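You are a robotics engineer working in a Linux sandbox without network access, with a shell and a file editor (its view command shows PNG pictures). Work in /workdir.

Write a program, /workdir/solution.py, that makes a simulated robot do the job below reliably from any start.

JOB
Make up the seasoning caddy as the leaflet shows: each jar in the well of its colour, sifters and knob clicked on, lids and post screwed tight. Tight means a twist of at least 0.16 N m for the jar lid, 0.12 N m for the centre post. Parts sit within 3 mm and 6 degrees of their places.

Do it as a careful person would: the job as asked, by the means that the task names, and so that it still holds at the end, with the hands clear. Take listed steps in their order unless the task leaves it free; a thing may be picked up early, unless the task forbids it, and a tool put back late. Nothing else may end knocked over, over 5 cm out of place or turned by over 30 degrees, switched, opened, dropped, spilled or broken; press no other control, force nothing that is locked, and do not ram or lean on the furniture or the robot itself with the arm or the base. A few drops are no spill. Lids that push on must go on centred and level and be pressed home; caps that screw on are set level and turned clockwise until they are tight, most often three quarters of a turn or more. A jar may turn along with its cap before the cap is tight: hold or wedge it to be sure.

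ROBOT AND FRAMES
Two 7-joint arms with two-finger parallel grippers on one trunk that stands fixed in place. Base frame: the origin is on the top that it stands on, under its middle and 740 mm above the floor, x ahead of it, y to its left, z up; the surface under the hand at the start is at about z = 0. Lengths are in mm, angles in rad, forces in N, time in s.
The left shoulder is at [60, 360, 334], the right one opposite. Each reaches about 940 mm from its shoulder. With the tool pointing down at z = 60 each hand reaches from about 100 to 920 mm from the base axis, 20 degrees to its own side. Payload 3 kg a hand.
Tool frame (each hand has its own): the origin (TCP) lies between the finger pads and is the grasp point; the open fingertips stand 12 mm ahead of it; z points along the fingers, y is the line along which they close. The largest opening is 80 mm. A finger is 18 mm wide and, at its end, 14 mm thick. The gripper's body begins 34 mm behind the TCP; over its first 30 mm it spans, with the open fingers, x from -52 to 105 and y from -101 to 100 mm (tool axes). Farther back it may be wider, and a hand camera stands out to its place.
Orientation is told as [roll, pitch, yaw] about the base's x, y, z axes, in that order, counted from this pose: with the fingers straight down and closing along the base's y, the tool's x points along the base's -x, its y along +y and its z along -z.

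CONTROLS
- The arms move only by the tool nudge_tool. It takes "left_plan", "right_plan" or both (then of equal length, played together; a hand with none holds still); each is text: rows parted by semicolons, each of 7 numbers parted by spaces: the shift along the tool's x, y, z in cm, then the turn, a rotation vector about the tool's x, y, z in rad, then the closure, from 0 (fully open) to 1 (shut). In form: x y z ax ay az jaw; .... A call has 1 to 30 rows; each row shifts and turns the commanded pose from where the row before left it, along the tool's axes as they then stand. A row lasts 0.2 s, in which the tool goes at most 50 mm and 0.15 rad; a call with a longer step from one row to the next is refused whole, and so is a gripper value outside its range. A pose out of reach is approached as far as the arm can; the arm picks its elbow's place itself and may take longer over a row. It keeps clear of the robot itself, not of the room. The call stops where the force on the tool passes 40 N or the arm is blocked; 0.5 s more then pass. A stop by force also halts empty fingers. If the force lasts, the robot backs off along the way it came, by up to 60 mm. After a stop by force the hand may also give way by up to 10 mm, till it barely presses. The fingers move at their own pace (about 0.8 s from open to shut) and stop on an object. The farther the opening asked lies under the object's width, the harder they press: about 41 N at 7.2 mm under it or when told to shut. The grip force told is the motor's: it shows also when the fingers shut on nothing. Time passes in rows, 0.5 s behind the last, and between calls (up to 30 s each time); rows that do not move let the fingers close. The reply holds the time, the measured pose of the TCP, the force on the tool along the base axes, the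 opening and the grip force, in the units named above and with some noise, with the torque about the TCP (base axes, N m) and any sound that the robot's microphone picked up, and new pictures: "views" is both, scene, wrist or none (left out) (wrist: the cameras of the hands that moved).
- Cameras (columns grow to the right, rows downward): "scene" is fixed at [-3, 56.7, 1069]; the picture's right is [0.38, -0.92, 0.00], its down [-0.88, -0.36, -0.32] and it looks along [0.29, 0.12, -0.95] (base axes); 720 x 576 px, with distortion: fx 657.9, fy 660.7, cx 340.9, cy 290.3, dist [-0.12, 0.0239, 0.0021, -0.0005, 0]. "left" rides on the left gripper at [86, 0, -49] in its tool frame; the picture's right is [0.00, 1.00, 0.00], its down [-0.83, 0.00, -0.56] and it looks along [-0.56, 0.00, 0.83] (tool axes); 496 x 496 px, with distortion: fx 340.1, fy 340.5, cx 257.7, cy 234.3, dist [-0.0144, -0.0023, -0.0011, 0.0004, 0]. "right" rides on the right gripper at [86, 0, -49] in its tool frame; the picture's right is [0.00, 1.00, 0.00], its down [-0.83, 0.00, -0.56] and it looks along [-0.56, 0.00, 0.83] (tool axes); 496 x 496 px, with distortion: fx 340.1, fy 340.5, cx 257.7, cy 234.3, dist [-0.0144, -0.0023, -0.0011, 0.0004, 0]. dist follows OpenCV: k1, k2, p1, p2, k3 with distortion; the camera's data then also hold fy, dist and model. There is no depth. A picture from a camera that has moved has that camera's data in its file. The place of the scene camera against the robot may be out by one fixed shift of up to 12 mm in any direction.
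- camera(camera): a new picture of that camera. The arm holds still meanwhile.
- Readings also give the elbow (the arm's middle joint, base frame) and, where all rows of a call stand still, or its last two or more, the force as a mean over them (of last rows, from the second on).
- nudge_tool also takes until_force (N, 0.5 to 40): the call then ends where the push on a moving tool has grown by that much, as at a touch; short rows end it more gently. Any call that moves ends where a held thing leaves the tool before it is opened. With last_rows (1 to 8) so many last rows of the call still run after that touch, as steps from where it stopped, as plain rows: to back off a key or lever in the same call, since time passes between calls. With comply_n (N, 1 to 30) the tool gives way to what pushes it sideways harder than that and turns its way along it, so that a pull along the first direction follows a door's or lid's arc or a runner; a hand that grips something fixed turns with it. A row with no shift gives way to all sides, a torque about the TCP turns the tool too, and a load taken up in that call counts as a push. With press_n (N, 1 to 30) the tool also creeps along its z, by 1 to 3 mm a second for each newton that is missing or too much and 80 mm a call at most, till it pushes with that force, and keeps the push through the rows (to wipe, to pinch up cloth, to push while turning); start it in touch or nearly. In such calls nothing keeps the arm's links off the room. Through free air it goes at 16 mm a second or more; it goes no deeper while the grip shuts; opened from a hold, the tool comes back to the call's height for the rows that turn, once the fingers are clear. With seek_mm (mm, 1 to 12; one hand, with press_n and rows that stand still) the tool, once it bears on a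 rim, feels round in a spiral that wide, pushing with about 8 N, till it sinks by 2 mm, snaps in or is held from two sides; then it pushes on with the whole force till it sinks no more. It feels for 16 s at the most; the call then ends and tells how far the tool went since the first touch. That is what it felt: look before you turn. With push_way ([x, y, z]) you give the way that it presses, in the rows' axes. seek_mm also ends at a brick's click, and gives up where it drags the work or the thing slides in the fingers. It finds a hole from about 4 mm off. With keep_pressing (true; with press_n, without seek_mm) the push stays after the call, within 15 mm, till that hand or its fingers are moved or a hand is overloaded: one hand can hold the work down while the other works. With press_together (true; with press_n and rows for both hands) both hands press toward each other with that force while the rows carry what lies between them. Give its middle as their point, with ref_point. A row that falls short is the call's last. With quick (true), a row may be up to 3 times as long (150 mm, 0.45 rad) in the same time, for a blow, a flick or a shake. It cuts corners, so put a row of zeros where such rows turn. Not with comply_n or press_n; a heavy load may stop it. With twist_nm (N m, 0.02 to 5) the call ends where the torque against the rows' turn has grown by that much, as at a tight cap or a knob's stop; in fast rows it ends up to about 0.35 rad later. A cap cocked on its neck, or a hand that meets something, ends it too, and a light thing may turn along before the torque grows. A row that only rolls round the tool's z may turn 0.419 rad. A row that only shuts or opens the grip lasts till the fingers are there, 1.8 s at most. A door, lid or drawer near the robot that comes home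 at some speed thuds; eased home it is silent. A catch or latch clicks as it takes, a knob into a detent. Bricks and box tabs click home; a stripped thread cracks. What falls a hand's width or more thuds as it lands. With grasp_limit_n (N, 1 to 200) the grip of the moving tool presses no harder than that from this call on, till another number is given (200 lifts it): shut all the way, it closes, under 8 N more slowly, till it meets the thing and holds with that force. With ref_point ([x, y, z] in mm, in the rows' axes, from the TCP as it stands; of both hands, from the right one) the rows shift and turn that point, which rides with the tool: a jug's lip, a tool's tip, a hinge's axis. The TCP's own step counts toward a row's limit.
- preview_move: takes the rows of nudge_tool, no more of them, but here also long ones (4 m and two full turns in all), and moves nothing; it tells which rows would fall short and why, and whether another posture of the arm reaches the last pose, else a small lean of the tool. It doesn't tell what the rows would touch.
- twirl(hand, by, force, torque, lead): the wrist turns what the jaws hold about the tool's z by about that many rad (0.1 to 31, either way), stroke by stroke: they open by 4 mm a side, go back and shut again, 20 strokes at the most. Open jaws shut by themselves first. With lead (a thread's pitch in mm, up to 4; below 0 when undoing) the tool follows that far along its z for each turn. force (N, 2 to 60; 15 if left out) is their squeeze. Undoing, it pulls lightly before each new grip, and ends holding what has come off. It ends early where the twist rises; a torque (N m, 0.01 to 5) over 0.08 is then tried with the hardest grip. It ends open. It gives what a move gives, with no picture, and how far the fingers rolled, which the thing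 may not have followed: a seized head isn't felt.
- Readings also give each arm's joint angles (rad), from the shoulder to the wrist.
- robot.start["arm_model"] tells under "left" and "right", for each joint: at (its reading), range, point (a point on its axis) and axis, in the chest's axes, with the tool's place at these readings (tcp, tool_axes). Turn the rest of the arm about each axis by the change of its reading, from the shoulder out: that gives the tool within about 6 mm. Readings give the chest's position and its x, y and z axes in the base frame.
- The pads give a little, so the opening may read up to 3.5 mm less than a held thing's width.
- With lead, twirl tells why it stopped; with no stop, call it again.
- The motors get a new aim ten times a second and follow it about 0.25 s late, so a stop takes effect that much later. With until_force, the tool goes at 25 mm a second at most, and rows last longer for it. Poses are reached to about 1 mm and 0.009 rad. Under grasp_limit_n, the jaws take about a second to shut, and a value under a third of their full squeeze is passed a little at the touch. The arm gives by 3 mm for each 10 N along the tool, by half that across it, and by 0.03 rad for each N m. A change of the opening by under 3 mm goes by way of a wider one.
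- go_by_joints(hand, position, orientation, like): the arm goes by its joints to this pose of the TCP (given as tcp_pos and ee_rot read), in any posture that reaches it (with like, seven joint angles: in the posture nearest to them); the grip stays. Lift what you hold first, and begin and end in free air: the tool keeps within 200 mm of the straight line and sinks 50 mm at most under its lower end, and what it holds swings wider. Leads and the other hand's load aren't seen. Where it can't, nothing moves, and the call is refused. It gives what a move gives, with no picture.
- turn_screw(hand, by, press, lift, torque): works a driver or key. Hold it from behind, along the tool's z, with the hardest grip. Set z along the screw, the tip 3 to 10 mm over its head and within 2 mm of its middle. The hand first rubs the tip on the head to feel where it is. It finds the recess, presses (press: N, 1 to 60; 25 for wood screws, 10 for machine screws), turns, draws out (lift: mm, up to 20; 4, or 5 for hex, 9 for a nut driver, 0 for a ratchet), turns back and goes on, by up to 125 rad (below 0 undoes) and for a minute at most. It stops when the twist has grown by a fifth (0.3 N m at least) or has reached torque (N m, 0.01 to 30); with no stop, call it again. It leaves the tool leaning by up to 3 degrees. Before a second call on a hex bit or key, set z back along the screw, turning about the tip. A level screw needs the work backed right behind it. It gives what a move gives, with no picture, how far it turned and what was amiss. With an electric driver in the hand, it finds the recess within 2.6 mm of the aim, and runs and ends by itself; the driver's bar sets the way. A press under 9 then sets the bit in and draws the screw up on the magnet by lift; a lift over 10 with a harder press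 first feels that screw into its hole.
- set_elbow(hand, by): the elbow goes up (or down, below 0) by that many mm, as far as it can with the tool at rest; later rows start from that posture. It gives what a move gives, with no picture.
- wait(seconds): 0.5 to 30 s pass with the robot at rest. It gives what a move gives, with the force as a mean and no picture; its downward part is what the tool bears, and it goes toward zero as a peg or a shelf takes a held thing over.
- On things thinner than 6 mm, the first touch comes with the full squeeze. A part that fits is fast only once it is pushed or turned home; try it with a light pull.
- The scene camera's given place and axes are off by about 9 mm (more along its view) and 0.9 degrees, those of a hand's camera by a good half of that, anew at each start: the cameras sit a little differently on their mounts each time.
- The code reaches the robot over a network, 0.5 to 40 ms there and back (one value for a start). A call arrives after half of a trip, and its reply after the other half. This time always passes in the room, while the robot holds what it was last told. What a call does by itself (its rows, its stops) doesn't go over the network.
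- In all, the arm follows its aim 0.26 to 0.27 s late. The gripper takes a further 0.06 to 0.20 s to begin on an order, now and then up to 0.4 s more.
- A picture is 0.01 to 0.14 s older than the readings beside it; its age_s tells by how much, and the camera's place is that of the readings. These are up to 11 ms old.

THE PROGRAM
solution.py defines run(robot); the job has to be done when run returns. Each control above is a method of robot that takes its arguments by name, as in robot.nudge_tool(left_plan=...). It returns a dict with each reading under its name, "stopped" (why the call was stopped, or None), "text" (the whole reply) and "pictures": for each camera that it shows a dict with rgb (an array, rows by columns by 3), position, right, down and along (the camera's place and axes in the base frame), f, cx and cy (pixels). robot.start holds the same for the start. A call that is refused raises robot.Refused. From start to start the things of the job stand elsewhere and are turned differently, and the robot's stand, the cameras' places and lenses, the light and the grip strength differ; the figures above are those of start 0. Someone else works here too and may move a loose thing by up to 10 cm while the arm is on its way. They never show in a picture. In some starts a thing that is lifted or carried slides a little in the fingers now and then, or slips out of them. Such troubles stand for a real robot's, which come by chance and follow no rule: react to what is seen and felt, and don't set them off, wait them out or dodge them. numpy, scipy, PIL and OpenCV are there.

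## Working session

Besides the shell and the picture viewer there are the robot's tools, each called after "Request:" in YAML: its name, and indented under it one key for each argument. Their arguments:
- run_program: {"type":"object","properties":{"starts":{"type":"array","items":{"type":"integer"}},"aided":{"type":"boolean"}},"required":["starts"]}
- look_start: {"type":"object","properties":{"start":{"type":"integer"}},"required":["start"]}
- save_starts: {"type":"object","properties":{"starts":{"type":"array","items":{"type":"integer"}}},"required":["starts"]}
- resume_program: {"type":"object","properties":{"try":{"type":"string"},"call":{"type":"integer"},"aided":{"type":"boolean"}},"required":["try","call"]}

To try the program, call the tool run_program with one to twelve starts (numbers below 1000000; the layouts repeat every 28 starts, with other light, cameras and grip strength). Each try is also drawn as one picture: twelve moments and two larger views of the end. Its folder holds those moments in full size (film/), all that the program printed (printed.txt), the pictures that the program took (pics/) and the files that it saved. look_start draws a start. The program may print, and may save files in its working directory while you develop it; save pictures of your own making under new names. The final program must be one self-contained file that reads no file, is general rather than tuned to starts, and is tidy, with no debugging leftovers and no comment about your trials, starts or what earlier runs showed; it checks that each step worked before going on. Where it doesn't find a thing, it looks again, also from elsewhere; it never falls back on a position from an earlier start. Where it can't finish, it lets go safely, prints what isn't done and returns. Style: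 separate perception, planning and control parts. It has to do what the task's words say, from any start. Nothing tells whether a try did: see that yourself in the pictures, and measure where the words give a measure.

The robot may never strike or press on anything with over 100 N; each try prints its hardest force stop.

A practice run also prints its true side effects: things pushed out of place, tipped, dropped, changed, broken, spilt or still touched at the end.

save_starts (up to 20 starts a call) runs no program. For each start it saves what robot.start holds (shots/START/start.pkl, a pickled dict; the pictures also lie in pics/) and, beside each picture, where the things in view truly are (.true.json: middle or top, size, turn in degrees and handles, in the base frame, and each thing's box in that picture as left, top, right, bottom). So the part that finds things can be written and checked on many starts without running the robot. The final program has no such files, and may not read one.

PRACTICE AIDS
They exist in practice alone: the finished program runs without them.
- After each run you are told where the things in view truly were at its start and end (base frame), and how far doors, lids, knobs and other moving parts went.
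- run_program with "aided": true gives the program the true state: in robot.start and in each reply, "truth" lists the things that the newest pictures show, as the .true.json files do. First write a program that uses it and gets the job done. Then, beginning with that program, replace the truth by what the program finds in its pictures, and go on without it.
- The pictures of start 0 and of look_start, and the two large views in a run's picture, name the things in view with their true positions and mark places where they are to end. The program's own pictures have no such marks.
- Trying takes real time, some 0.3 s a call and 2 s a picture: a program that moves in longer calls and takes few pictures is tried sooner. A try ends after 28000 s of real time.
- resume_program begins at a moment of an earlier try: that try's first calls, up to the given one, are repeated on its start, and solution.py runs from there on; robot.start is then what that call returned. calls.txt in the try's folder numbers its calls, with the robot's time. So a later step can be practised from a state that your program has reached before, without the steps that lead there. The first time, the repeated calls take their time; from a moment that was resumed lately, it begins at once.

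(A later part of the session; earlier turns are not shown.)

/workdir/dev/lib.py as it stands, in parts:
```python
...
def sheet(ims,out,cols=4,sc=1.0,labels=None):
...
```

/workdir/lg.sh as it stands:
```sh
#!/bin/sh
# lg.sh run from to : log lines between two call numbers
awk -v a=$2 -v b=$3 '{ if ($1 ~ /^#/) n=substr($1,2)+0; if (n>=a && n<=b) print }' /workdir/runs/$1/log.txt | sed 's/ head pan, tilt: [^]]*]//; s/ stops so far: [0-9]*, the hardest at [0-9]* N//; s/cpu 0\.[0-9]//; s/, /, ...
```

```bash
cd /workdir; cat src/s6_skills.py
```

```text
# ======================================================================================================
# Control: travelling and looking
# ======================================================================================================

CRUISE, BLIND_CRUISE = 120.0, 300.0         # how high the hand and its load travel, after and before the survey
SEARCH_ORDER = [colour + " jar" for colour in COLOURS] + ["post", "knob", "lid", "sifter"]


class Missing(Trouble):
    """A part is not where it was believed to be."""

    def __init__(self, part):
        super().__init__(f"the {part.name} is not where it was")
        self.part = part


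class Stuck(Missing):
    """No hand can get at a part where it is believed to be."""

    def __str__(self):
        return f"the {self.part.name} cannot be brought to its place"


class Dropped(Trouble):
    """A part has left the fingers about this place."""

    def __init__(self, part, spot):
        super().__init__(f"the {part.name} slipped out of the fingers")
        self.spot = spot


@dataclass(eq=False)
class Load:
    """A part in a hand; poses are in the tool frame."""
    hand: str
    part: Part
    pose: np.ndarray
    looks_like: np.ndarray      # its pose as the hand's camera made it out
    last_felt: np.ndarray       # where (base frame) the fingers last felt it
    sag: float = 0.0            # how much lower it may hang than it seems to

    @property
    def grasp(self):
        tool = inverse(self.pose)
        return Grasp(tool[2, 3], np.arctan2(-tool[0, 2], -tool[2, 2]), tool[0, 3])

    def balls(self):
        return carry_balls(self.pose, self.part.shape.balls)


class Scout:
    """Moves the arms through the room, one at a time, and finds things with their cameras."""

    def __init__(self, robot):
        self.rig, self.rng = Rig(robot), np.random.default_rng(0)
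        self.scene = Scene(np.concatenate([self.rig.balls(hand) for hand in HANDS]), self.rng)
        self.planner = Planner(self.scene, self.rig.joints)
        pictures = robot.start["pictures"]
        self.cameras = {hand: Camera(inverse(self.rig.tool(hand)) @ given_pose(pictures[hand])) for hand in HANDS}
        self.survey_views = [self.view(hand, pictures[hand]) for hand in HANDS]
        self.cruise, self.parked, self.load = BLIND_CRUISE, set(), None
        self.bumps = {hand: [] for hand in HANDS}       # postures in which an arm has met something unknown
        self.last_seen = {}                             # about where a part of some name went missing

    def forget(self, part, spot):
        """Notes that a part has to be sought, near a spot first."""
        self.scene.parts = [other for other in self.scene.parts if other is not part]
        self.last_seen[part.name] = spot

    def view(self, hand, picture=None):
        """A picture of a hand's camera, with what the robot itself and the leaflets hide in it."""
        view = View(picture or self.rig.picture(hand), self.cameras[hand], self.rig.tool(hand))
        fingers = self.rig.balls(hand)[-2 * len(FINGER_BALLS):] + [0, 0, 0, 2]
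        links = ARMS[hand].balls(self.rig.joints(hand))[0][LINK_OF_BALL < 4]
        view.fixed_depth = view.depth_with(np.concatenate([
            fingers, links, self.rig.balls(other_hand(hand)), balls_at(STAND[::3], 10),
            balls_at(self.scene.leaflets, 8)]))
        return view

    def check_load(self):
        load = self.load
        here = self.rig.tool(load.hand)[:3, 3]
        if not self.rig.holds(load.hand):
            raise Dropped(load.part, (load.last_felt + here) / 2)
        load.last_felt = here

    def back_off(self, hand, origin, aim):
        """Takes an arm back that has met something between two postures, and notes an obstacle there."""
        arm, here = ARMS[hand], self.rig.joints(hand)
        heading = unit((arm.tool(here + 0.05 * (aim - origin)) - arm.tool(here))[:3, 3])
        obstacle = place(arm.tool(here), HAND_BALLS[:, :3]) + 25 * heading
        self.scene.clutter = np.r_[self.scene.clutter, obstacle]
        self.bumps[hand].append(here)
        self.rig.glide(hand, origin)
        if sum(map(len, self.bumps.values())) > 2:
            raise Unsafe("the arms keep meeting things that were not seen")

    def travel(self, hand, goals):
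        """Takes an arm to the first of these postures that it finds a way to; returns that one's index."""
        self.parked.discard(hand)
        load = self.load if self.load and self.load.hand == hand else None
        room, refused = self.planner.room(hand, other_joints=self.rig.joints(other_hand(hand))), []
        for index, goal in [*enumerate(goals[:4])] * 2:
            way = Route(room, self.rig.joints(hand), goal, self.rig.opening(hand), load and load.balls(),
                        self.cruise, refused + self.bumps[hand], self.rng).find()
            for joints in way:
                before = self.rig.joints(hand)
                try:
                    self.rig.glide(hand, joints)
                except Refusal:
                    refused.append(joints)
                    break
                except Bump:
                    self.planner.barred[hand].append(goal)
                    self.back_off(hand, before, joints)
                    raise
                if load:
                    self.check_load()
                if joints is way[-1]:
                    return index
        self.planner.barred[hand] += list(goals[:4])
        raise Trouble(f"there is no way for the {hand} arm")

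    def park(self, hand):
        if hand not in self.parked:
            self.travel(hand, plan_rest(Room(hand, self.scene.points(), self.scene.walls, None)))
            self.parked.add(hand)
            self.planner.rest[hand] = self.rig.joints(hand)

    def go(self, hand, goals):
        self.park(other_hand(hand))
        return self.travel(hand, goals)

    def look(self, target, distances, hands=HANDS, unlike=(), **manner):
        """A view of a place from the first distance that allows one, unlike the given views; or None."""
        eyes = [view.pose[:3, 3] for view in unlike]
        for distance in distances:
            plans = {hand: plan_look(self.planner.room(hand), self.cameras[hand].mount, np.asarray(target, float),
                                     distance, self.rig.joints(hand), self.rig.opening(hand), eyes, **manner)
                     for hand in hands}
            for hand in sorted(filter(plans.get, hands), key=lambda h: plans[h][0][0] + (h in self.parked)):
                try:
                    self.go(hand, [joints for _, joints in plans[hand]])
                    return self.view(hand)
                except Trouble:
                    continue
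        return None

    def look_around(self, target, distances, count, hands=HANDS):
        """Views of a place from several sides."""
        views = []
        for _ in range(count):
            views += filter(None, [self.look(target, distances, hands, views)])
        return views

    def scan(self, rows, distance, first_y):
        """Views of the whole table from above; each hand works outwards as far as it sees the table go on."""
        views = []
        for hand, side in zip(HANDS, (1, -1)):
            for step in range(5):
                y = first_y + side * 250 * (step + (side > 0))
                _, left, right = self.scene.table.extent()
                if step and not right + 100 < y < left - 30:
                    break
                for x in rows[::(-1) ** step]:
                    views += filter(None, [self.look([x, y, 0], [distance], [hand], floor=self.cruise, steep=2.5)])
                self.scene.map_table(self.survey_views + views)
        self.survey_views += views
        return views

    def survey(self):
        """Maps the table, finds the parts and learns how the cameras sit."""
        for hand, side in (("right", -1), ("left", 1)):
            self.park(other_hand(hand))
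            tools = shift([360, side * 330, 430]) @ rot_z(side * np.array([1.2, 1.0, 1.4])) @ TOOL_DOWN
            costs, postures = self.planner.room(hand).best_postures(tools)
            self.go(hand, postures[np.isfinite(costs)])
            self.survey_views.append(self.view(hand))
            self.scene.map_table(self.survey_views)
        self.scan((450, 170), 470, 0)
        views = self.survey_views
        align_cameras(views, list(self.cameras.values()))
        self.scene.map_table(views)
        self.scene.map_leaflets(views)
        if not self.scene.find_caddy(views) and not self.scene.find_caddy(self.scan((310,), 400, -125)):
            raise Trouble("the caddy is nowhere to be seen")
        for name in SEARCH_ORDER:
            self.scene.find(name, views, tumbled=False)
        self.scene.map_clutter(views)
        self.cruise = CRUISE
        self.parked.clear()
        self.scene.calibrate(views + self.close_views("right") + self.close_views("left"), list(self.cameras.values()))
        self.park("right")

    def close_views(self, hand):
        """Views from all round the caddy and a small part, which tell how a hand's camera sits."""
        views = self.look_around(self.scene.caddy.middle, (220, 300, 400), 3, [hand])
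        small = [part for part in self.scene.parts if part.stands and part.kind in ("sifter", "lid")]
        for part in sorted(small, key=lambda part: abs(length((part.middle - SHOULDER[hand])[:2]) - 480))[:1]:
            views += self.look_around(part.middle, (160, 220), 3, [hand])
        return views

    def search(self, name, around):
        """Looks for a lacking part near a place, from more and more sides, then all over the table."""
        if around is not None:
            views = []
            for distances in ((220, 300, 380), (220, 300, 380), (320, 400), (420, 500)):
                views += filter(None, [self.look([*around[:2], 20], distances, unlike=views)])
                if len(views) > 1 and self.scene.find(name, views, around, 60 * len(views)):
                    return
        for rows, first_y in (((330, 90), -125), ((540, 250), -60)):
            if self.scene.find(name, self.scan(rows, 400, first_y)):
                return
        raise Trouble(f"a {name} is nowhere to be seen")

    def find_caddy_again(self, reach):
        for distances in ((260, 340, 420), (400, 480)):
            views = self.look_around(self.scene.caddy.middle, distances, 2)
            if views and self.scene.refind_caddy(views, reach):
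                return
        raise Trouble("the caddy is not where it was")

    def inspect(self, part):
        """Looks closely at a pile of mounted parts, and forgets from the top down those that are not there."""
        pile = self.scene.pile(part)[-1].stack()[:-1]
        views = self.look_around(pile[0].middle, (170, 240, 320), 3)
        for other in takewhile(lambda other: len(views) > 1 and self.scene.is_gone(other, views), pile):
            self.forget(other, other.middle)


# ======================================================================================================
# Control: handling the parts
# ======================================================================================================

class Fit(NamedTuple):
    """How a kind of part goes on.  Heights count from its final place."""
    entry: float                # where it meets what it goes on
    push: float                 # the force that it gets
    rest: float = 0.0           # where a threaded part rests before it is turned
    pitch: float = 0.0
    twist: float = 0.0          # the torque (N m) that it gets


FITS = {"jar": Fit(18.0, 6), "sifter": Fit(6.5, 14), "knob": Fit(11.0, 16),
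        "lid": Fit(18.6, 5, rest=5.0, pitch=4.0, twist=0.38), "post": Fit(12.0, 5, rest=3.0, pitch=1.0, twist=0.27)}


class Fitter(Scout):
    """Picks parts up and fits them."""

    def reach_for(self, part, hold, shut=False):
        """Brings the open fingers round a part, or the shut ones to it; returns its pose, turned to suit the grasp."""
        hand, top = hold.hand, self.scene.pile(part)[-1]
        before, stood = top.pose, part.stands
        self.rig.set_opening(hand, 0 if shut else opening_for(part))
        self.go(hand, [hold.approach])
        if not self.scene.confirm(top, self.view(hand)):
            raise Missing(part)
        motion = top.pose @ inverse(before)
        tool = clear_of_floor(motion @ hold.tool, part)
        if angle_between(tool, hold.tool) > 0.13 or length((tool - hold.tool)[:3, 3]) > 12 or stood > part.stands:
            raise Trouble(f"the {part.name} lies otherwise than it seemed from afar")
        legs = [(tool @ shift(-UP * back), pace) for back, pace in ((APPROACH - 8, 4), (6, 5), (0, 2))]
        try:
            if not self.rig.sweep(hand, legs, until_force=5):
                self.rig.trim(hand, tool, 1.0)
            elif self.rig.distance(hand, tool) < 3:
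                self.rig.trim(hand, self.rig.tool(hand) @ shift(-1.5 * UP))
            else:
                raise Trouble(f"the fingers met something on their way to the {part.name}")
        except Trouble:
            part.sights = []
            self.planner.barred[hand].append(hold.joints)
            self.rig.sweep(hand, [(tool @ shift(-UP * APPROACH), 8)])
            raise
        return motion @ hold.pose

    def grip(self, hand, part, askew=False):
        self.rig.set_opening(hand, 0)
        if not self.rig.grips(hand, part.kind, askew):
            self.let_go(hand, part.kind)
            raise Missing(part)

    def let_go(self, hand, kind):
        self.rig.set_opening(hand, max(OPENING[kind], self.rig.opening(hand) + 10))
        self.rig.slide(hand, -APPROACH * self.rig.tool(hand)[:3, 2])

    def take_up(self, hand, part, pose):
        """Notes a gripped part as the load: the pads have squared it up and centred it between them."""
        tool = self.rig.tool(hand)
        pose = inverse(tool) @ pose
        pose = turned_onto(pose[:3, 1], np.array([0, 1, 0])) @ pose
        pose[1, 3] = 0
        self.scene.parts = [other for other in self.scene.parts if other is not part]
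        self.load = Load(hand, part, pose, held_pose(part.name, pose, self.view(hand), tool, False), tool[:3, 3])

    def pick(self, part, hold):
        pose = self.reach_for(part, hold)
        self.grip(hold.hand, part, askew=True)
        self.take_up(hold.hand, part, pose)
        for offset in hold.exit:
            self.rig.slide(hold.hand, offset)
        self.check_load()

    def view_past_load(self):
        """A view from the loaded hand; it also shows whether the load has slid in the fingers."""
        load = self.load
        self.check_load()
        view, tool = self.view(load.hand), self.rig.tool(load.hand)
        seen = held_pose(load.part.name, load.looks_like, view, tool)
        slide = seen @ inverse(load.looks_like)
        cloud = place(load.pose, load.part.shape.cloud)
        if length(place(slide, cloud) - cloud).max() > 1.5:
            load.pose, load.looks_like = slide @ load.pose, seen
        view.fixed_depth = view.depth_with(carry_balls(tool, load.balls()))
        return view

    def load_offset(self, pose):
        """From a pose to where the load is."""
        return (self.rig.tool(self.load.hand) @ self.load.pose - pose)[:3, 3]

    def lower(self, pose, entry, force):
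        """Lowers the load till it bears with a force, gently from `entry` above a pose on."""
        load = self.load
        tool, early = pose @ inverse(load.pose), 22 if load.part.shape.height > 50 else 8
        self.rig.trim(load.hand, shift(UP * (entry + early + load.sag)) @ tool)
        near, beyond = (shift(UP * height) @ tool for height in (entry + 3, -9))
        self.rig.sweep(load.hand, [(near, 4), (beyond, max(1.2, (entry + 12) / 16))], until_force=force)
        self.check_load()

    def leave_load(self, pose, base=None):
        part, self.load = self.load.part, None
        part.pose, part.base, part.sights = pose, base, []
        self.scene.parts.append(part)

    def set_down(self, holds=()):
        """Stands the load on a free spot of the table, or failing that leaves it there as it lay before."""
        load = self.load
        for upright in (True, False):
            holds = holds or sorted(self.planner.table_holds(load.hand, load.part, [load.grasp], upright=upright),
                                    key=lambda hold: hold.cost)
        if not holds:
            raise Trouble(f"there is no room to put the {load.part.name} down")
        pose = holds[self.go(load.hand, [hold.hover for hold in holds])].pose
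        self.view_past_load()
        self.lower(pose, 4, 4)
        height = self.load_offset(pose)[2]
        if height > load.sag + 7:
            load.sag = height
            self.scene.clutter = np.r_[self.scene.clutter, place(pose, grid([-20, 20], [-20, 20], [10]))]
            self.rig.slide(load.hand, HOVER * UP)
            raise Trouble(f"the {load.part.name} met something above the table")
        self.leave_load(at_rest(Part(load.part.name, pose)))
        self.let_go(load.hand, load.part.kind)

    def unload(self):
        """Lowers a load, if there is one, gently on to whatever is under it."""
        if load := self.load:
            self.load, lowest = None, Part(load.part.name, self.rig.tool(load.hand) @ load.pose).floor
            try:
                self.rig.slide(load.hand, -(lowest + 5) * UP, 4, until_force=4)
            finally:
                self.let_go(load.hand, load.part.kind)

    def shove(self, part, hold):
        """Drags or pushes a part over the table with the shut fingers; afterwards it has to be sought."""
        hand, rig = hold.hand, self.rig
        on_top = fingertips(hold.tool, 0)[:, 2].min() > part.middle[2] + 5
        self.reach_for(part, hold, shut=True)
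        self.planner.barred[hand].append(hold.joints)
        try:
            if on_top:
                rig.slide(hand, -12 * UP, 1.5, until_force=3)
                rig.nudge(hand, [np.eye(4)] * 6, **rig.pressing(hand, 13))
            rig.slide(hand, hold.exit[0], 4, **rig.pressing(hand, 13) if on_top else {"until_force": 12})
        finally:
            self.forget(part, part.middle + 0.7 * (rig.tool(hand) - hold.tool)[:3, 3])
            rig.slide(hand, -APPROACH * rig.tool(hand)[:3, 2], 8)

    def turn_over(self):
        """Hands a load that is held by its foot over to the other hand."""
        load = self.load
        giver, taker, part = load.hand, other_hand(load.hand), load.part
        giving, taking = self.planner.handover(giver, part.name, inverse(load.pose))
        self.go(giver, [giving])
        self.rig.set_opening(taker, OPENING[part.kind])
        self.travel(taker, [taking])
        self.view_past_load()
        pose = self.rig.tool(giver) @ load.pose @ rot_z(np.pi / 2)
        tool = pose @ grasps_of(part.name, "fitting")[0].tool
        if not self.rig.sweep(taker, [(tool @ shift(-UP * 50), 5), (tool, 4)], until_force=5):
            self.rig.set_opening(taker, 0)
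        if not self.rig.grips(taker, part.kind):
            self.let_go(taker, part.kind)
            raise Trouble(f"the {taker} hand could not take the {part.name}")
        self.let_go(giver, part.kind)
        self.take_up(taker, part, pose)

    def sight_seat(self, seat):
        """Checks the seat's place, and the load's, from above the seat."""
        view, scene = self.view_past_load(), self.scene
        if not scene.confirm(seat.base, view):
            if not scene.refind_caddy([view], 12):
                raise Missing(seat.base)
            scene.confirm(seat.base, view)

    def insert(self, pose, base):
        """Pushes the load into a pose, feeling for the way in if it bears on a rim.  Returns its pose, if it is in."""
        hand, fit = self.load.hand, FITS[self.load.part.kind]
        clicks = self.load.part.kind in ("sifter", "knob")

        def is_in():
            clicked = any("snap" in sound for sound in self.rig.sounds)
            if not clicked and self.load_offset(pose)[2] < -7:
                self.rig.slide(hand, (HOVER + 9) * UP, 6)
                raise Missing(base)
            return clicks and clicked or self.load_offset(pose)[2] < (1.5 if clicks else 3.5)

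        self.rig.sounds.clear()
        self.lower(pose, fit.entry - fit.rest, fit.push)
        if is_in():
            return pose
        self.rig.feel_in(hand, max(fit.push, 10))
        self.check_load()
        return shift(self.load_offset(pose) * [1, 1, 0]) @ pose if is_in() else None

    def mount(self, seat, holds):
        """Brings the load to its seat, fits it there and lets go."""
        hand, part, fit = self.load.hand, self.load.part, FITS[self.load.part.kind]
        offsets = [inverse(seat.pose) @ hold.pose @ shift(UP * fit.rest) for hold in holds]
        chosen = self.go(hand, [hold.hover for hold in holds])
        for _ in range(2):
            self.sight_seat(seat)
            aim = seat.pose @ offsets[chosen]
            tool = aim @ inverse(self.load.pose)
            if lean(inverse(holds[chosen].tool) @ tool) > 0.12 or not self.rig.grips(hand, part.kind):
                raise Trouble(f"the {part.name} has shifted in the fingers")
            pose = self.insert(aim, seat.base)
            if pose is not None:
                self.leave_load(pose, seat.base)
                part.turned, part.slack = 0.0, fit.pitch > 0
                return self.screw(hand, part) if part.slack else self.let_go(hand, part.kind)
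            self.rig.slide(hand, UP * max(HOVER - fit.rest - self.load_offset(aim)[2], 10), 6)
        raise Trouble(f"the {part.name} does not go on")

    def grip_anew(self, hand, part, way):
        """Opens the fingers, turns as far as can be about a part on its thread, and grips it again."""
        angle, (_, tilt, yaw) = way * self.planner.free_turn(hand, part, way), angles_of(self.rig.tool(hand))
        grasp = min(grasps_of(part.name, "fitting"), key=lambda grasp: abs(grasp.tilt - tilt))
        self.rig.set_opening(hand, OPENING[part.kind] + 5)
        if grasp.tilt:
            self.rig.turn(hand, part.middle, angle, 0.12)
        else:
            self.rig.roll(hand, -angle)
        self.rig.trim(hand, shift(part.pose[:3, 3]) @ rot_z(yaw + angle) @ grasp.tool, 0.8)
        self.rig.set_opening(hand, 0)
        if not self.rig.grips(hand, part.kind):
            raise Missing(part)

    def stroke(self, hand, part, angle, pace, limit=None):
        """Turns a part on its thread by up to an angle, clockwise if below 0.  Tells whether the twist met a limit."""
        way, fit, rig = np.sign(angle), FITS[part.kind], self.rig
        if self.planner.free_turn(hand, part, way) < min(abs(angle), 0.5):
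            self.grip_anew(hand, part, -way)
        angle, before = way * min(abs(angle), self.planner.free_turn(hand, part, way)), rig.tool(hand)
        options = {"twist_nm": max(limit - rig.torque(hand), 0.1), "press_n": 4} if limit else {}
        stop = rig.turn(hand, part.middle, angle, pace, **options) if abs(angle) > 0.15 else "no room"
        made = -way * angle_between(before, rig.tool(hand))
        sunk = np.clip(np.array([part.turned, part.turned + made]) * fit.pitch / TURN, 0, fit.rest)
        part.pose, part.turned = shift(UP * (sunk[0] - sunk[1])) @ part.pose, part.turned + made
        if "torque" in stop or limit and rig.torque(hand) > limit:
            return True
        if stop or abs(made) < 0.1:
            self.planner.barred[hand].append(rig.joints(hand))
            raise Trouble(f"the {hand} hand cannot turn the {part.name} on from there")
        return False

    def screw(self, hand, part):
        """Turns a gripped part clockwise, briskly at first and slowly at the end, till it is tight; then lets go."""
        fit, resisted = FITS[part.kind], False
        full = fit.rest / fit.pitch * TURN
        try:
            while part.slack and part.turned < 2 * full:
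                if not resisted and part.turned < full - 1.4:
                    resisted = self.stroke(hand, part, part.turned - full + 1, 0.1, 0.6 * fit.twist)
                elif not self.stroke(hand, part, -0.45, 0.015, fit.twist):
                    resisted = False
                elif part.turned > 0.8 * full:
                    part.slack = False
                else:
                    break
            if part.slack:
                self.take_off(hand, part)
                raise Trouble(f"the {part.name} did not sit right on its thread")
        finally:
            if not self.load:
                self.let_go(hand, part.kind)

    def take_off(self, hand, part):
        """Unscrews a gripped part and lifts it; it is the load again if it has come free."""
        part.turned = min(part.turned, 1.2 * FITS[part.kind].rest / FITS[part.kind].pitch * TURN)
        while part.turned > -0.8:
            self.stroke(hand, part, max(part.turned, 0) + 1.2, 0.1)
        tool = self.rig.tool(hand)
        if self.rig.slide(hand, HOVER * UP, 3, until_force=6):
            self.rig.sweep(hand, [(tool, 3)], until_force=8)
        else:
            part.base, part.slack = None, False
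            self.take_up(hand, part, shift(HOVER * UP + part.pose[:3, 3]) @ rot_z(angles_of(tool)[2]))

    def tighten(self, part):
        """Takes hold of a part that was left slack on its thread, and screws it on."""
        hold = cheapest([hold for hand in HANDS for hold in self.planner.picks(hand, part, "fitting", part.stack())])
        if not hold:
            raise Trouble(f"the slack {part.name} is out of reach")
        self.reach_for(part, hold)
        self.grip(hold.hand, part)
        self.screw(hold.hand, part)

    def move_caddy(self, jar, hold, motions):
        """Drags the caddy over the table by a jar in its well."""
        hand = hold.hand
        self.reach_for(jar, hold)
        self.grip(hand, jar)
        start = self.rig.tool(hand)
        tools = np.concatenate([[start], shift(2 * UP) @ motions @ start])
        try:
            self.rig.sweep(hand, [(tool, 10.5) for tool in tools[1:]])
        finally:
            moved = self.rig.tool(hand) @ inverse(start) @ self.scene.caddy.pose
            yaw = np.arctan2(moved[1, 0], moved[0, 0])
            self.scene.move(self.scene.caddy, shift(moved[:3, 3] * [1, 1, 0]) @ rot_z(yaw))
            self.let_go(hand, "jar")
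        self.find_caddy_again(24)
```

```bash
cd /workdir; cat src/s7_job.py; ./lg.sh 043_start105 205 235 220
```

```text
# ======================================================================================================
# The job
# ======================================================================================================

STEPS = ("jar", "sifter", "lid", "post", "knob")        # the leaflet's order
PATIENCE = 90                                           # moves that one of them may take; a setback counts as several


class Job(Fitter):
    """Makes up the caddy, and recovers from what goes wrong on the way."""

    def carry_out(self, move):
        self.pick(move.part, move.pick)
        if move.seat:
            self.mount(move.seat, move.puts)
        elif move.puts:
            self.set_down(move.puts)
        else:
            self.turn_over()
            self.set_down()

    def advance(self, kind):
        """Makes one move towards filling the seats for a kind of part."""
        scene, planner = self.scene, self.planner
        seats = scene.open_seats(kind)
        if scene.slack_parts():
            return self.tighten(scene.slack_parts()[0])
        puts = {key: holds for key in product(HANDS, seats) if (holds := planner.seat_holds(*key))}
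        in_reach = {seat for _, seat in puts}
        last_handle = kind == "lid" and len(in_reach) == 1 and (len(seats) > 1 or not planner.middle_in_reach())
        if last_handle and (turn := planner.caddy_move(seats)):
            return self.move_caddy(*turn)
        for name in {seat.name for seat in in_reach}:
            if not scene.loose(name) or name in self.last_seen:
                return self.search(name, self.last_seen.pop(name, None))
        if move := planner.next_move(puts):
            return self.carry_out(move)
        if len(in_reach) < len(seats) and (turn := planner.caddy_move([s for s in seats if s not in in_reach])):
            return self.move_caddy(*turn)
        stuck = [part for part in scene.parts if not part.base and part.name in {seat.name for seat in in_reach}]
        for part in stuck:
            if hold := planner.shove(part):
                return self.shove(part, hold)
        raise Stuck(stuck[self.rng.integers(len(stuck))]) if stuck else Trouble(f"no place for a {kind} is in reach")

    def recover(self, trouble):
        """Frees the hands after a setback, and looks for what has gone missing."""
        if self.load:
            hand, part = self.load.hand, self.load.part
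            self.rig.wait()
            try:
                self.check_load()
                self.set_down()
            except Dropped as drop:
                self.load = None
                self.forget(part, drop.spot)
                self.rig.set_opening(hand, OPENING[part.kind])
        if isinstance(trouble, Missing):
            part = trouble.part
            if self.scene.caddy not in part.stack():
                return self.forget(part, part.middle)
            self.find_caddy_again(108)
            if part.base:
                self.inspect(part)

    def step_at_hand(self):
        """The first of the leaflet's steps that isn't done, or None."""
        slack = [part.kind for part in self.scene.slack_parts()]
        return next((kind for kind in STEPS if kind in slack or self.scene.open_seats(kind)), None)

    def make_up(self):
        effort, trouble = dict.fromkeys(STEPS, 0), None
        while kind := self.step_at_hand():
            if effort[kind] > PATIENCE:
                raise Trouble(f"the {kind} step was given up")
            effort[kind] += 1
            try:
                if trouble:
                    self.recover(trouble)
                    trouble = None
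                else:
                    self.advance(kind)
            except (Trouble, ValueError, IndexError) as setback:
                print(f"Setback: {setback}")
                effort[kind], trouble = effort[kind] + (12 if isinstance(setback, Stuck) else 2), trouble or setback

    def withdraw(self):
        """Puts down what is held and takes both hands clear."""
        for action in [self.set_down] * bool(self.load) + [self.unload] + [partial(self.park, h) for h in HANDS]:
            try:
                action()
            except (Trouble, Unsafe) as trouble:
                print(f"While withdrawing: {trouble}")

    def report(self):
        mounted = [part.name for part in self.scene.parts if part.base and not part.slack]
        undone = [f"{NEEDED[name] - mounted.count(name)} x {name}" for name in SEARCH_ORDER
                  if mounted.count(name) < NEEDED[name]]
        print("Not fitted: " + ", ".join(undone) if undone else "The caddy is made up.")


def run(robot):
    job = Job(robot)
    try:
        job.survey()
        job.make_up()
    except (Trouble, Unsafe) as trouble:
        print(f"Stopped: {trouble}")
    finally:
        job.withdraw()
        job.report()
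  #205 392.8 go_by l  p=[250.5,538.9,249.4] e=[0.06,-0.41,-1.62] F=[-0.4,-0.1,-1.6] T=[0,-0.05,0.01] op=43.5 
  #206 394.2 go_by l  p=[237.8,510.5,122.1] e=[0,-0.4,-1.58] F=[0.1,0,-0.6] T=[0.03,0,0.02] op=43.5 
  #207 camera left 
HELD red jar support [0.58] best 0.58 change [-0.3 -0.2  0.2 -0.1  0.3  0.1] given err [ 0.  -0.7 -0.8] tilt 1:0 seen err [-0.1 -1.  -0.9] tilt 0:0
CONFIRM caddy True grades [0.49,0.52] moved [ 0.1 -0.2  0.2] at [309.8 510.   20.1] err [-0.2  0.   0.1] tilt 0:0
  #208 395.6 go_by l  p=[237.6,510.4,121.2] e=[0,-0.4,-1.57] F=[1.4,0.5,-0.4] T=[-0.01,0.01,-0.01] op=43.5 
  #209 400.0 nudge22 l {'until_force': 6} p=[238.1,511.2,80.1] e=[0,-0.4,-1.57] F=[0,1.4,0.5] T=[0.03,0,0.05] op=43.5  stopped in row 19 (left hand): force changed; the commanded pose now lies on the row's lin
LOWERED to [ 0.2  0.7 -0.6]
  #210 400.9 nudge1 l  p=[238.1,511.1,80.1] e=[0,-0.4,-1.57] F=[1.0,0.5,0] T=[-0.01,0.02,0] op=58.3 
  #211 402.5 nudge5 l  p=[238.4,531.6,130.7] e=[0,-0.4,-1.57] F=[-0.7,-0.5,-0.6] T=[0.02,0,0.0] op=58.3 
ADVANCE sifter at call 211
MOVE sifter left from [371.9  46.8  12.3] to seat [368.1 552.2  99.1] cost 3.6
  #212 404.4 nudge1 l  p=[238.4,531.8,130.8] e=[0,-0.4,-1.57] F=[1.3,0.2,0.2] T=[-0.01,0.05,-0.01] op=53.2 
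  #213 407.1 go_by l  p=[391.1,392.2,162.8] e=[0.07,-0.24,-2.54] F=[-0.6,-0.2,0.3] T=[-0.02,0,-0.01] op=53.2 
  #214 409.4 go_by l  p=[417.7,149.0,173.6] e=[0.05,-0.06,2.84] F=[-0.3,0.5,0.8] T=[0.01,-0.01,0.02] op=53.2 
  #215 410.8 go_by l  p=[372.4,46.7,77.2] e=[0,0,2.47] F=[0,0.0,-0.6] T=[0.02,0.03,0.01] op=53.2 
  #216 camera left 
CONFIRM sifter True grades [0.4,0.31,0.14,0.09,0.24,0.3,0.24,0.14,-0.17,-0.23,-0.22,-0.25] moved [-2.5  1.2 -8. ] at [369.4  48.    4.3] err [-3.6  3.  -4.7] tilt 0:15
  #217 414.8 nudge18 l {'until_force': 5} p=[369.5,47.5,20.3] e=[0,0.0,2.47] F=[0.1,-0.7,0.2] T=[0.02,-0.04,0] op=53.2  stopped in row 16 (left hand): force changed; the commanded pose now lies on the row's lin
  #218 416.8 nudge7 l  p=[369.0,47.5,69.1] e=[0,0.0,2.47] F=[-0.1,-1.3,0.5] T=[-0.01,0,0.01] op=53.2 
RECOVER the fingers met something on their way to the sifter
ADVANCE sifter at call 218
MOVE sifter left from [369.4  48.    4.3] to seat [368.1 552.2  99.1] cost 5.5
  #219 420.2 go_by l  p=[369.0,48.4,172.7] e=[0,0,-2.6] F=[-0.5,-0.7,0.3] T=[0.02,0,0.0] op=53.2 cpu 1.1
  #220 421.6 go_by l  p=[369.7,47.8,69.2] e=[0,0,-1.98] F=[-0.6,1.1,-0.5] T=[-0.03,0.04,0.04] op=53.2 
  #221 camera left 
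CONFIRM sifter False grades [-0.06,0.03,-0.1,-0.01,0.11,0.04,0.02,-0.07] moved [0. 0. 0.] at [369.4  48.    4.3] err [-3.6  3.  -4.7] tilt 180:15
RECOVER the sifter is not where it was
ADVANCE sifter at call 221
  #222 423.9 go_by l  p=[388.5,66.9,159.9] e=[0,0.0,-2.35] F=[0,0.2,0.1] T=[-0.01,0.01,0.01] op=53.2 cpu 1.1
  #223 camera left 
  #224 426.1 go_by l  p=[379.6,-14.4,181.5] e=[-0.28,0.54,-1.95] F=[0.2,1.3,0.2] T=[0.01,0,0.02] op=53.2 
  #225 427.5 go_by l  p=[371.1,-47.0,134.8] e=[0.01,0.86,-1.56] F=[-0.9,3.3,19.9] T=[-1.3,0.08,-0.03] op=53.2 
  #226 429.7 go_by l  p=[542.4,291.7,282.2] e=[0.11,0.58,-0.52] F=[0,0.3,0] T=[0,-0.01,0.04] op=53.2  heard: thud
  #227 431.8 go_by l  p=[400.3,611.5,396.4] e=[0.09,0.28,0.45] F=[0,-0.7,-0.6] T=[-0.01,0.02,0.02] op=53.2 
  #228 433.8 go_by l  p=[119.0,694.6,470.2] e=[0,0.0,1.4] F=[-0.5,0.4,0.4] T=[-0.04,0,-0.01] op=53.2 
  #229 436.0 go_by r  p=[401.4,-611.6,383.7] e=[0,0,-0.23] F=[-0.1,0.1,-0.7] T=[0,-0.03,0.02] op=79.7 
  #230 438.1 go_by r  p=[536.0,-302.3,277.3] e=[0,0,0.93] F=[-0.5,-0.5,-0.3] T=[-0.01,0.02,-0.01] op=79.7 
  #231 440.0 go_by r  p=[382.2,24.9,160.9] e=[0,0,2.1] F=[0.1,-0.2,0.8] T=[0,0.02,0.01] op=79.7 
  #232 camera right 
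FIND sifter [[360.0,39.0,9.0],[255.0,-4.0,4.0]]
ADVANCE sifter at call 232
MOVE sifter left from [148.6 544.4   4.3] to table [108. 720.   0.] cost 5.8
  #233 445.9 go_by r  p=[536.1,-304.7,277.2] e=[0,0,0.93] F=[-0.9,0,-0.4] T=[0.02,0.01,0.02] op=79.7 cpu 3.1
  #234 447.9 go_by r  p=[398.8,-613.5,383.4] e=[0,0,-0.24] F=[0.1,-0.5,-0.4] T=[0.04,0.02,0.01] op=79.7 
  #235 449.8 go_by r  p=[118.6,-693.8,469.8] e=[0,0.0,-1.39] F=[0.4,0.1,-0.2] T=[0.02,0.01,-0.01] op=79.7 
```

```bash
cd /workdir; cat dev/bench.py dev/pv.py dev/re.py; sed -n 262,315p src/s4b_plan.py
```

```text
# survey perception on recorded pictures of any layout
from dev.p9 import *
from dev.pv import Run, truth0
import dev.lib as L
def data(s):
    if isinstance(s,int) and s in FILES:
        d,cams,A=setup(s)
        for v in A:mask(v)
        return cams,[v for v in A if v.tag in('start','side','survey')],[v for v in A if v.tag=='caddy'],d['truth']
    f=s if isinstance(s,str) else glob.glob(f'/workdir/runs/01[34]_start{s}')[0].split('/')[-1]
    R=Run(f);end=min(R.r['check'][0]['call'],90);ns=[n for n in R.file if n<=end]
    for c in R.cams.values():c.error=np.zeros(6)
    A=[R.view(n) for n in ns];T=[]
    for t in [t for n in ns for t in R.r['rec'][n-1][2].get('truth',[])]:
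        if not any(u['name']==t['name'] and length(np.array(u['centre'])-t['centre'])<9 for u in T):T.append(t)
    return R.cams,[v for v in A if v.given[2,3]>350],[v for v in A if v.given[2,3]<=350],T
def bench(s):
    cams,V,C,T=data(s);T=[t for t in T if t['name'] in NAME];FITS=[]
    def near(p):
        c=[t for t in T if NAME[t['name']]==p.name]
        return min(c,key=lambda t:length(p.middle-t['centre'])) if c else {'centre':[9e3,0,0],'tilt':0}
    def ident(*a):
        v,p=I0(*a)
        if p and not under_stand(p.middle) and not any(overlap(p,q) for q in S.parts):FITS.append((p.kind,v-max(0,length(p.middle-S.caddy.middle)-620)/400,length(p.middle-near(p)['centre'])))
        return v,p
    L.identify=ident
    S=Scene(np.array([[550.,500,300,50]]),np.random.default_rng(0));t=time.process_time()
    align_cameras(V,list(cams.values()));S.map_table(V);S.map_leaflets(V)
    if not S.find_caddy(V):print('NO CADDY',s);return
    for n in SEARCH_ORDER:S.find(n,V,tumbled=False)
    S.map_clutter(V)
    for v in C:v.fixed_depth=v.depth_with(balls_at(S.leaflets,8))
    S.calibrate(V+C,list(cams.values()));out=[];E=[]
    for p in S.parts:
        m=near(p);e=p.middle-m['centre']+[0,0,.6];E.append(length(e))
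        if length(e)>3 or abs(np.degrees(lean(p.pose))-m['tilt'])>4:out.append(f"{p.name} {e.round(0)} {np.degrees(lean(p.pose)):.0f}:{m['tilt']}")
    print('==',s,f'cpu {time.process_time()-t:.0f} med {np.median(E):.1f}',{n:S.lacking(n) for n in NEEDED if S.lacking(n)} or '',' | '.join(out),flush=True)
    pickle.dump(FITS,open(f'/tmp/fits_{os.environ.get("TAG","")}_{s}.pkl','wb'))
I0=L.identify
if __name__=='__main__':
    import os
    for s in sys.argv[1:]:bench(int(s) if s.isdigit() else s)
# views of a real run, by my call number
from dev.rec import *
class Run:
    def __init__(s,folder):
        s.r=rec(folder);s.folder=folder
        files=sorted([f for f in glob.glob(f'/workdir/runs/{folder}/pics/*.png') if not os.path.basename(f).startswith('000')],key=lambda f:int(os.path.basename(f).split('_')[0]))
        calls=[i+1 for i,(c,k,rep) in enumerate(s.r['rec']) if c=='camera' and rep]
        assert len(files)==len(calls),(len(files),len(calls))
        s.file=dict(zip(calls,files));s.call={int(os.path.basename(f).split('_')[0]):c for c,f in s.file.items()}
        s.cams={h:Camera(*v) for h,v in s.r['check'][-1]['cams'].items()}
    def state(s,n):return next((rep for c,k,rep in s.r['rec'][:n][::-1] if rep and 'left_tcp_pos' in rep),s.r['start'])
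    def hand(s,n):return s.r['rec'][n-1][1]['camera']
    def tool(s,n,h=None):
        h=h or s.hand(n);st=s.state(n);return pose_from_reading(st[h+'_tcp_pos'],st[h+'_ee_rot'])
    def truth(s,n,name):return [t for t in s.r['rec'][n-1][2].get('truth',[]) if NAME.get(t['name'])==name]
    def scene(s,n):
        st=[c for c in s.r['check'] if c['call']<=n][-1];sc=Scene(np.zeros((1,4)),np.random.default_rng(0))
        class J:scene=sc;cameras={}
        restore(J,st,s.r['sums']);return sc
    def view(s,n):
        h=s.hand(n);p=dict(s.r['rec'][n-1][2]['pictures'][h]);p['rgb']=cv2.imread(s.file[n])[...,::-1]
        v=View(p,s.cams[h],s.tool(n));st=s.state(n);o=other_hand(h)
        B=lambda h:np.concatenate([ARMS[h].balls(np.array(st[h+'_joint angles']))[0],carry_balls(s.tool(n,h),hand_balls(st[h+'_opening']))])
        v.fixed_depth=v.depth_with(np.concatenate([B(h)[-2*len(FINGER_BALLS):]+[0,0,0,2],B(o),balls_at(STAND[::3],10)]))
        return v
def overlay(v,parts,half=90,sc=2,gamma=0.55,depth=None,cols=((0,255,0),(255,0,0),(0,255,255))):
    c=np.int32(v.pixels(place(inverse(v.pose),parts[0].middle[None]))[0][0])
    im=cv2.getRectSubPix(np.uint8(255*(v.rgb/255.)**gamma),(2*half,2*half),(float(c[0])-.5,float(c[1])-.5));im=cv2.resize(im,None,fx=sc,fy=sc,interpolation=cv2.INTER_CUBIC)
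    for p,col in zip(parts,cols):
        a,b=visible_edges(p.shape,p.pose,v,v.fixed_depth if depth is None else depth)
        if len(a):
            for u in (v.pixels((a+b)/2)[0]-c+half+.5)*sc-.5:cv2.circle(im,tuple(np.int32(u*16).tolist()),12,col,-1,cv2.LINE_AA,4)
    return im
# restore a real run's state at an advance into the dry harness
from dev.dry import *
def at(folder,call):
    r=rec(folder);st=[c for c in r['check'] if c['call']<=call][-1]
    start=pickle.load(open('/workdir/shots/0/start.pkl','rb'));R=Fake(start)
    R.q={h:np.array(st['joints'][h]) for h in HANDS};R.op={h:60. for h in HANDS};R.start={**start,**R.reply()}
    patch()
    job=Job(R);restore(job,st,r['sums']);job.cruise=CRUISE;job.parked=set(st['parked']);job.planner.rest=dict(st['rest'])
    co=job.carry_out
    def carry(m):R.kind=m.part.kind;print('MOVE',m.part.name,m.pick.hand,round(m.cost,1),len(m.puts));co(m)
    job.carry_out=carry
    return job
        for spot in self.spots(part, hand, room_needed, np.array([self.scene.caddy.middle, *shunned])):
            found = []
            for there in (Part(part.name, pose) for pose in shift(spot) @ poses):
                holds = self.holds(hand, there, grasps, [part])
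                found += holds if holds and useful(Part(part.name, at_rest(there))) else []
            if found:
                return found
        return []

    def relocation(self, part, useful=lambda there: True, shunned=()):
        """A move that stands an ill-placed part on a useful spot, or is a first step to that."""
        if part.upturned:
            return cheapest([Move(part, pick) for hand in HANDS for pick in self.picks(hand, part, "foot")])

        def can_be_stood_up(there):
            return any(self.picks(hand, there, "wide", [part]) for hand in HANDS)

        as_it_is = [] if part.stands else [("across" if part.lies else "low", False)]
        for style, upright in [("wide", True), ("low", True)] + as_it_is:
            moves = []
            for hand in HANDS:
                picks = self.picks(hand, part, style, cramped=style != "wide")
                if picks:
                    puts = self.table_holds(hand, part, sorted({pick.grasp for pick in picks}),
                                            can_be_stood_up if style == "across" else useful, upright, shunned)
                    moves += paired(part, picks, puts)
            if moves:
                return cheapest(moves)
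        return None

    def clearance(self, part):
        """A move that takes away a loose neighbour which keeps the hands from a part."""
        near = [other for other in self.scene.parts if other is not part and not other.base
                and other.kind != "caddy" and length(other.middle - part.middle) < 200]
        styles = ("foot",) if part.pose[2, 2] < -0.5 else ("low", "across")

        def ways(ignoring):
            return sum(len(self.picks(*way, ignoring, cramped=True)) for way in product(HANDS, [part], styles))

        as_it_is = ways(())
        for blockers in [[other] for other in near] + [near]:
            if ways(blockers) > as_it_is:
                moves = filter(None, (self.relocation(other, shunned=[part.middle]) for other in blockers))
                return cheapest(moves)
        return None

    def next_move(self, puts):
        """The best move of a loose part towards one of these seats, or None.  Those on the caddy come first."""
        loose = [part for name in sorted({seat.name for _, seat in puts}) for part in self.scene.loose(name)]
        in_the_way = [part for part in loose if self.scene.over_caddy(part.middle)]
        return self.move_of(in_the_way, puts) or self.move_of([p for p in loose if p not in in_the_way], puts)

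    def move_of(self, parts, puts):
        """The best move of one of these parts: to a seat, else to a better spot, else that of a neighbour."""
```

```bash
cd /workdir; export OMP_NUM_THREADS=1 OPENBLAS_NUM_THREADS=1; cat dev/lib.py | head -40; cat > dev/t1.py <<'E'
import sys,glob,cv2
from dev.lib import sheet
f=sys.argv[1]
fs=sorted(glob.glob(f'runs/{f}/pics/*_left.png')+glob.glob(f'runs/{f}/pics/*_right.png'))
fs=[x for x in fs if int(x.split('/')[-1][:3])<int(sys.argv[2])]
from PIL import Image
import numpy as np
sheet([np.array(Image.open(x).convert('RGB')) for x in fs],'t1.png',6,0.5,[x.split('/')[-1] for x in fs])
E
python -m dev.t1 043_start105 80
```

```text
import sys,glob,pickle,os,time,json
_src=''.join(open(f).read() for f in sorted(glob.glob('/workdir/src/s*.py')))
open('/tmp/sol_mod.py','w').write(_src)
exec(compile(_src,'/tmp/sol_mod.py','exec'))
np.set_printoptions(precision=2,suppress=True,linewidth=170)
def load(path):
    d=pickle.load(open(path,'rb'))
    for v in d['views']:
        p=v['pic']
        if 'png' in p:p['rgb']=cv2.imdecode(p.pop('png'),1)
    return d
def sheet(ims,out,cols=4,sc=1.0,labels=None):
    ims=[cv2.resize(np.ascontiguousarray(i[...,::-1]),None,fx=sc,fy=sc,interpolation=cv2.INTER_AREA if sc<1 else cv2.INTER_CUBIC) for i in ims]
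    H=max(i.shape[0] for i in ims);W=max(i.shape[1] for i in ims);rows=(len(ims)+cols-1)//cols
    M=np.zeros((rows*H,cols*W,3),np.uint8)
    for k,i in enumerate(ims):
        if labels:cv2.putText(i,str(labels[k]),(4,14),0,0.45,(0,255,255),1)
        M[k//cols*H:k//cols*H+i.shape[0],k%cols*W:k%cols*W+i.shape[1]]=i
    cv2.imwrite(out,M,[1,90])
```

View /workdir/t1.png

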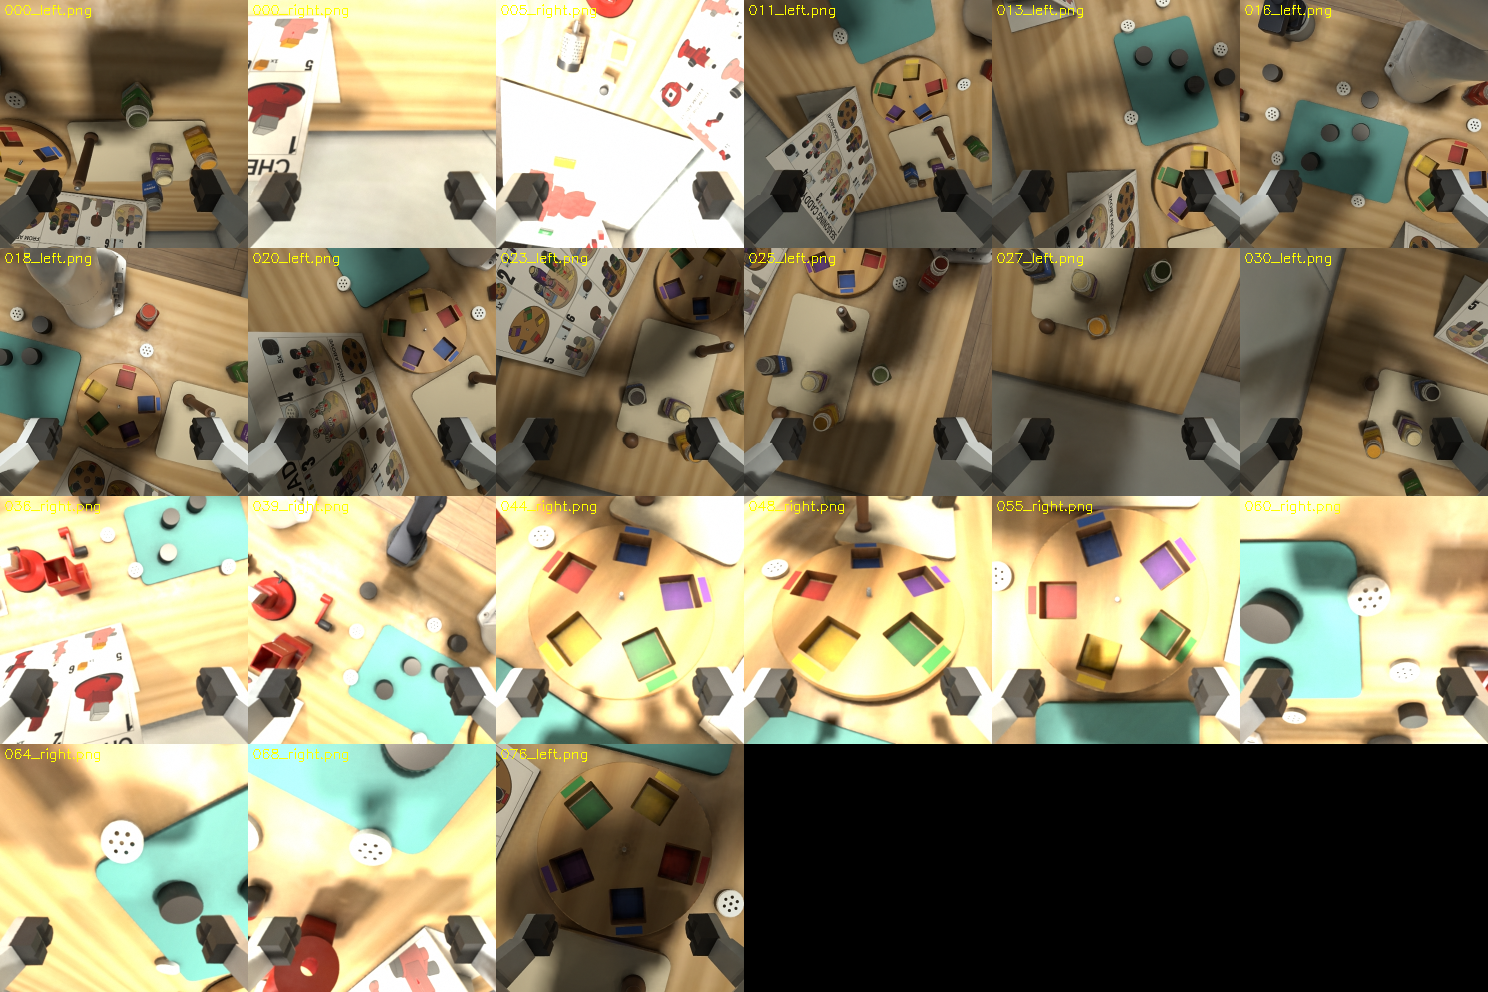

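```bash
cd /workdir; export OMP_NUM_THREADS=1 OPENBLAS_NUM_THREADS=1; cat > dev/t2.py <<'E'
import glob,cv2,numpy as np,os,re
seen={}
for d in sorted(glob.glob('runs/*_start*')):
    s=int(d.split('start')[-1]);
    n=len(glob.glob(d+'/pics/*.png'))
    if n>=20 and s not in seen:seen[s]=d
rows=[]
for s,d in sorted(seen.items()):
    o=[]
    for h in('left','right'):
        fs=sorted(glob.glob(f'{d}/pics/*_{h}.png'),key=lambda f:int(os.path.basename(f).split('_')[0]))
        fs=[f for f in fs if int(os.path.basename(f).split('_')[0])<70]
        I=[cv2.imread(f)[::4,::4] for f in fs]
        a=np.array(I[1:]);f0=I[0]
        o.append(f"{h} med {np.median(a.mean(3)):4.0f} anyclip {(a.max(3)>=250).mean():.2f} allclip {(a.min(3)>=250).mean():.2f} start med {np.median(f0.mean(2)):4.0f} mean {f0.mean():4.0f}")
    print(s,s%28,' | '.join(o))
E
python -m dev.t2; ls shots | wc -l
```

```text
15 15 left med   92 anyclip 0.00 allclip 0.00 start med   89 mean   86 | right med   94 anyclip 0.00 allclip 0.00 start med   98 mean   94
30 2 left med   98 anyclip 0.00 allclip 0.00 start med   96 mean   95 | right med  106 anyclip 0.00 allclip 0.00 start med   82 mean   89
33 5 left med  112 anyclip 0.01 allclip 0.00 start med  118 mean  116 | right med   97 anyclip 0.00 allclip 0.00 start med  102 mean   99
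34 6 left med  117 anyclip 0.00 allclip 0.00 start med   96 mean  103 | right med  117 anyclip 0.01 allclip 0.00 start med  116 mean  117
35 7 left med   89 anyclip 0.00 allclip 0.00 start med   85 mean   83 | right med   97 anyclip 0.01 allclip 0.00 start med   96 mean   92
38 10 left med  108 anyclip 0.00 allclip 0.00 start med  116 mean  108 | right med  114 anyclip 0.02 allclip 0.00 start med  109 mean  103
39 11 left med  110 anyclip 0.00 allclip 0.00 start med   80 mean   95 | right med  111 anyclip 0.00 allclip 0.00 start med  108 mean  103
40 12 left med   90 anyclip 0.00 allclip 0.00 start med   89 mean   90 | right med   96 anyclip 0.00 allclip 0.00 start med  114 mean  105
42 14 left med  112 anyclip 0.01 allclip 0.00 start med  104 mean  101 | right med   91 anyclip 0.00 allclip 0.00 start med  103 mean  102
44 16 left med   94 anyclip 0.00 allclip 0.00 start med   94 mean   92 | right med  100 anyclip 0.00 allclip 0.00 start med  108 mean  101
47 19 left med   95 anyclip 0.00 allclip 0.00 start med   85 mean   86 | right med   94 anyclip 0.00 allclip 0.00 start med   72 mean   77
52 24 left med  108 anyclip 0.00 allclip 0.00 start med  100 mean   98 | right med  120 anyclip 0.00 allclip 0.00 start med  119 mean  124
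54 26 left med   75 anyclip 0.00 allclip 0.00 start med   75 mean   73 | right med  108 anyclip 0.01 allclip 0.00 start med  106 mean  100
101 17 left med   81 anyclip 0.00 allclip 0.00 start med   86 mean   84 | right med   81 anyclip 0.00 allclip 0.00 start med   92 mean   84
105 21 left med   97 anyclip 0.00 allclip 0.00 start med  106 mean  104 | right med  215 anyclip 0.61 allclip 0.11 start med  222 mean  206
107 23 left med   92 anyclip 0.00 allclip 0.00 start med  100 mean   95 | right med   92 anyclip 0.00 allclip 0.00 start med   90 mean   97
109 25 left med  109 anyclip 0.00 allclip 0.00 start med  113 mean  111 | right med  107 anyclip 0.00 allclip 0.00 start med  117 mean  123
114 2 left med   87 anyclip 0.00 allclip 0.00 start med   85 mean   80 | right med   95 anyclip 0.00 allclip 0.00 start med  122 mean  119
118 6 left med   81 anyclip 0.00 allclip 0.00 start med   69 mean   74 | right med   98 anyclip 0.00 allclip 0.00 start med  102 mean  101
132 20 left med   89 anyclip 0.00 allclip 0.00 start med   78 mean   82 | right med  101 anyclip 0.00 allclip 0.00 start med  103 mean  100
138 26 left med   78 anyclip 0.00 allclip 0.00 start med   62 mean   65 | right med  111 anyclip 0.02 allclip 0.00 start med  105 mean  106
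171 3 left med   86 anyclip 0.00 allclip 0.00 start med   93 mean   90 | right med  116 anyclip 0.01 allclip 0.00 start med   95 mean  105
175 7 left med   90 anyclip 0.00 allclip 0.00 start med   89 mean   87 | right med   89 anyclip 0.01 allclip 0.00 start med   97 mean   98
108
```

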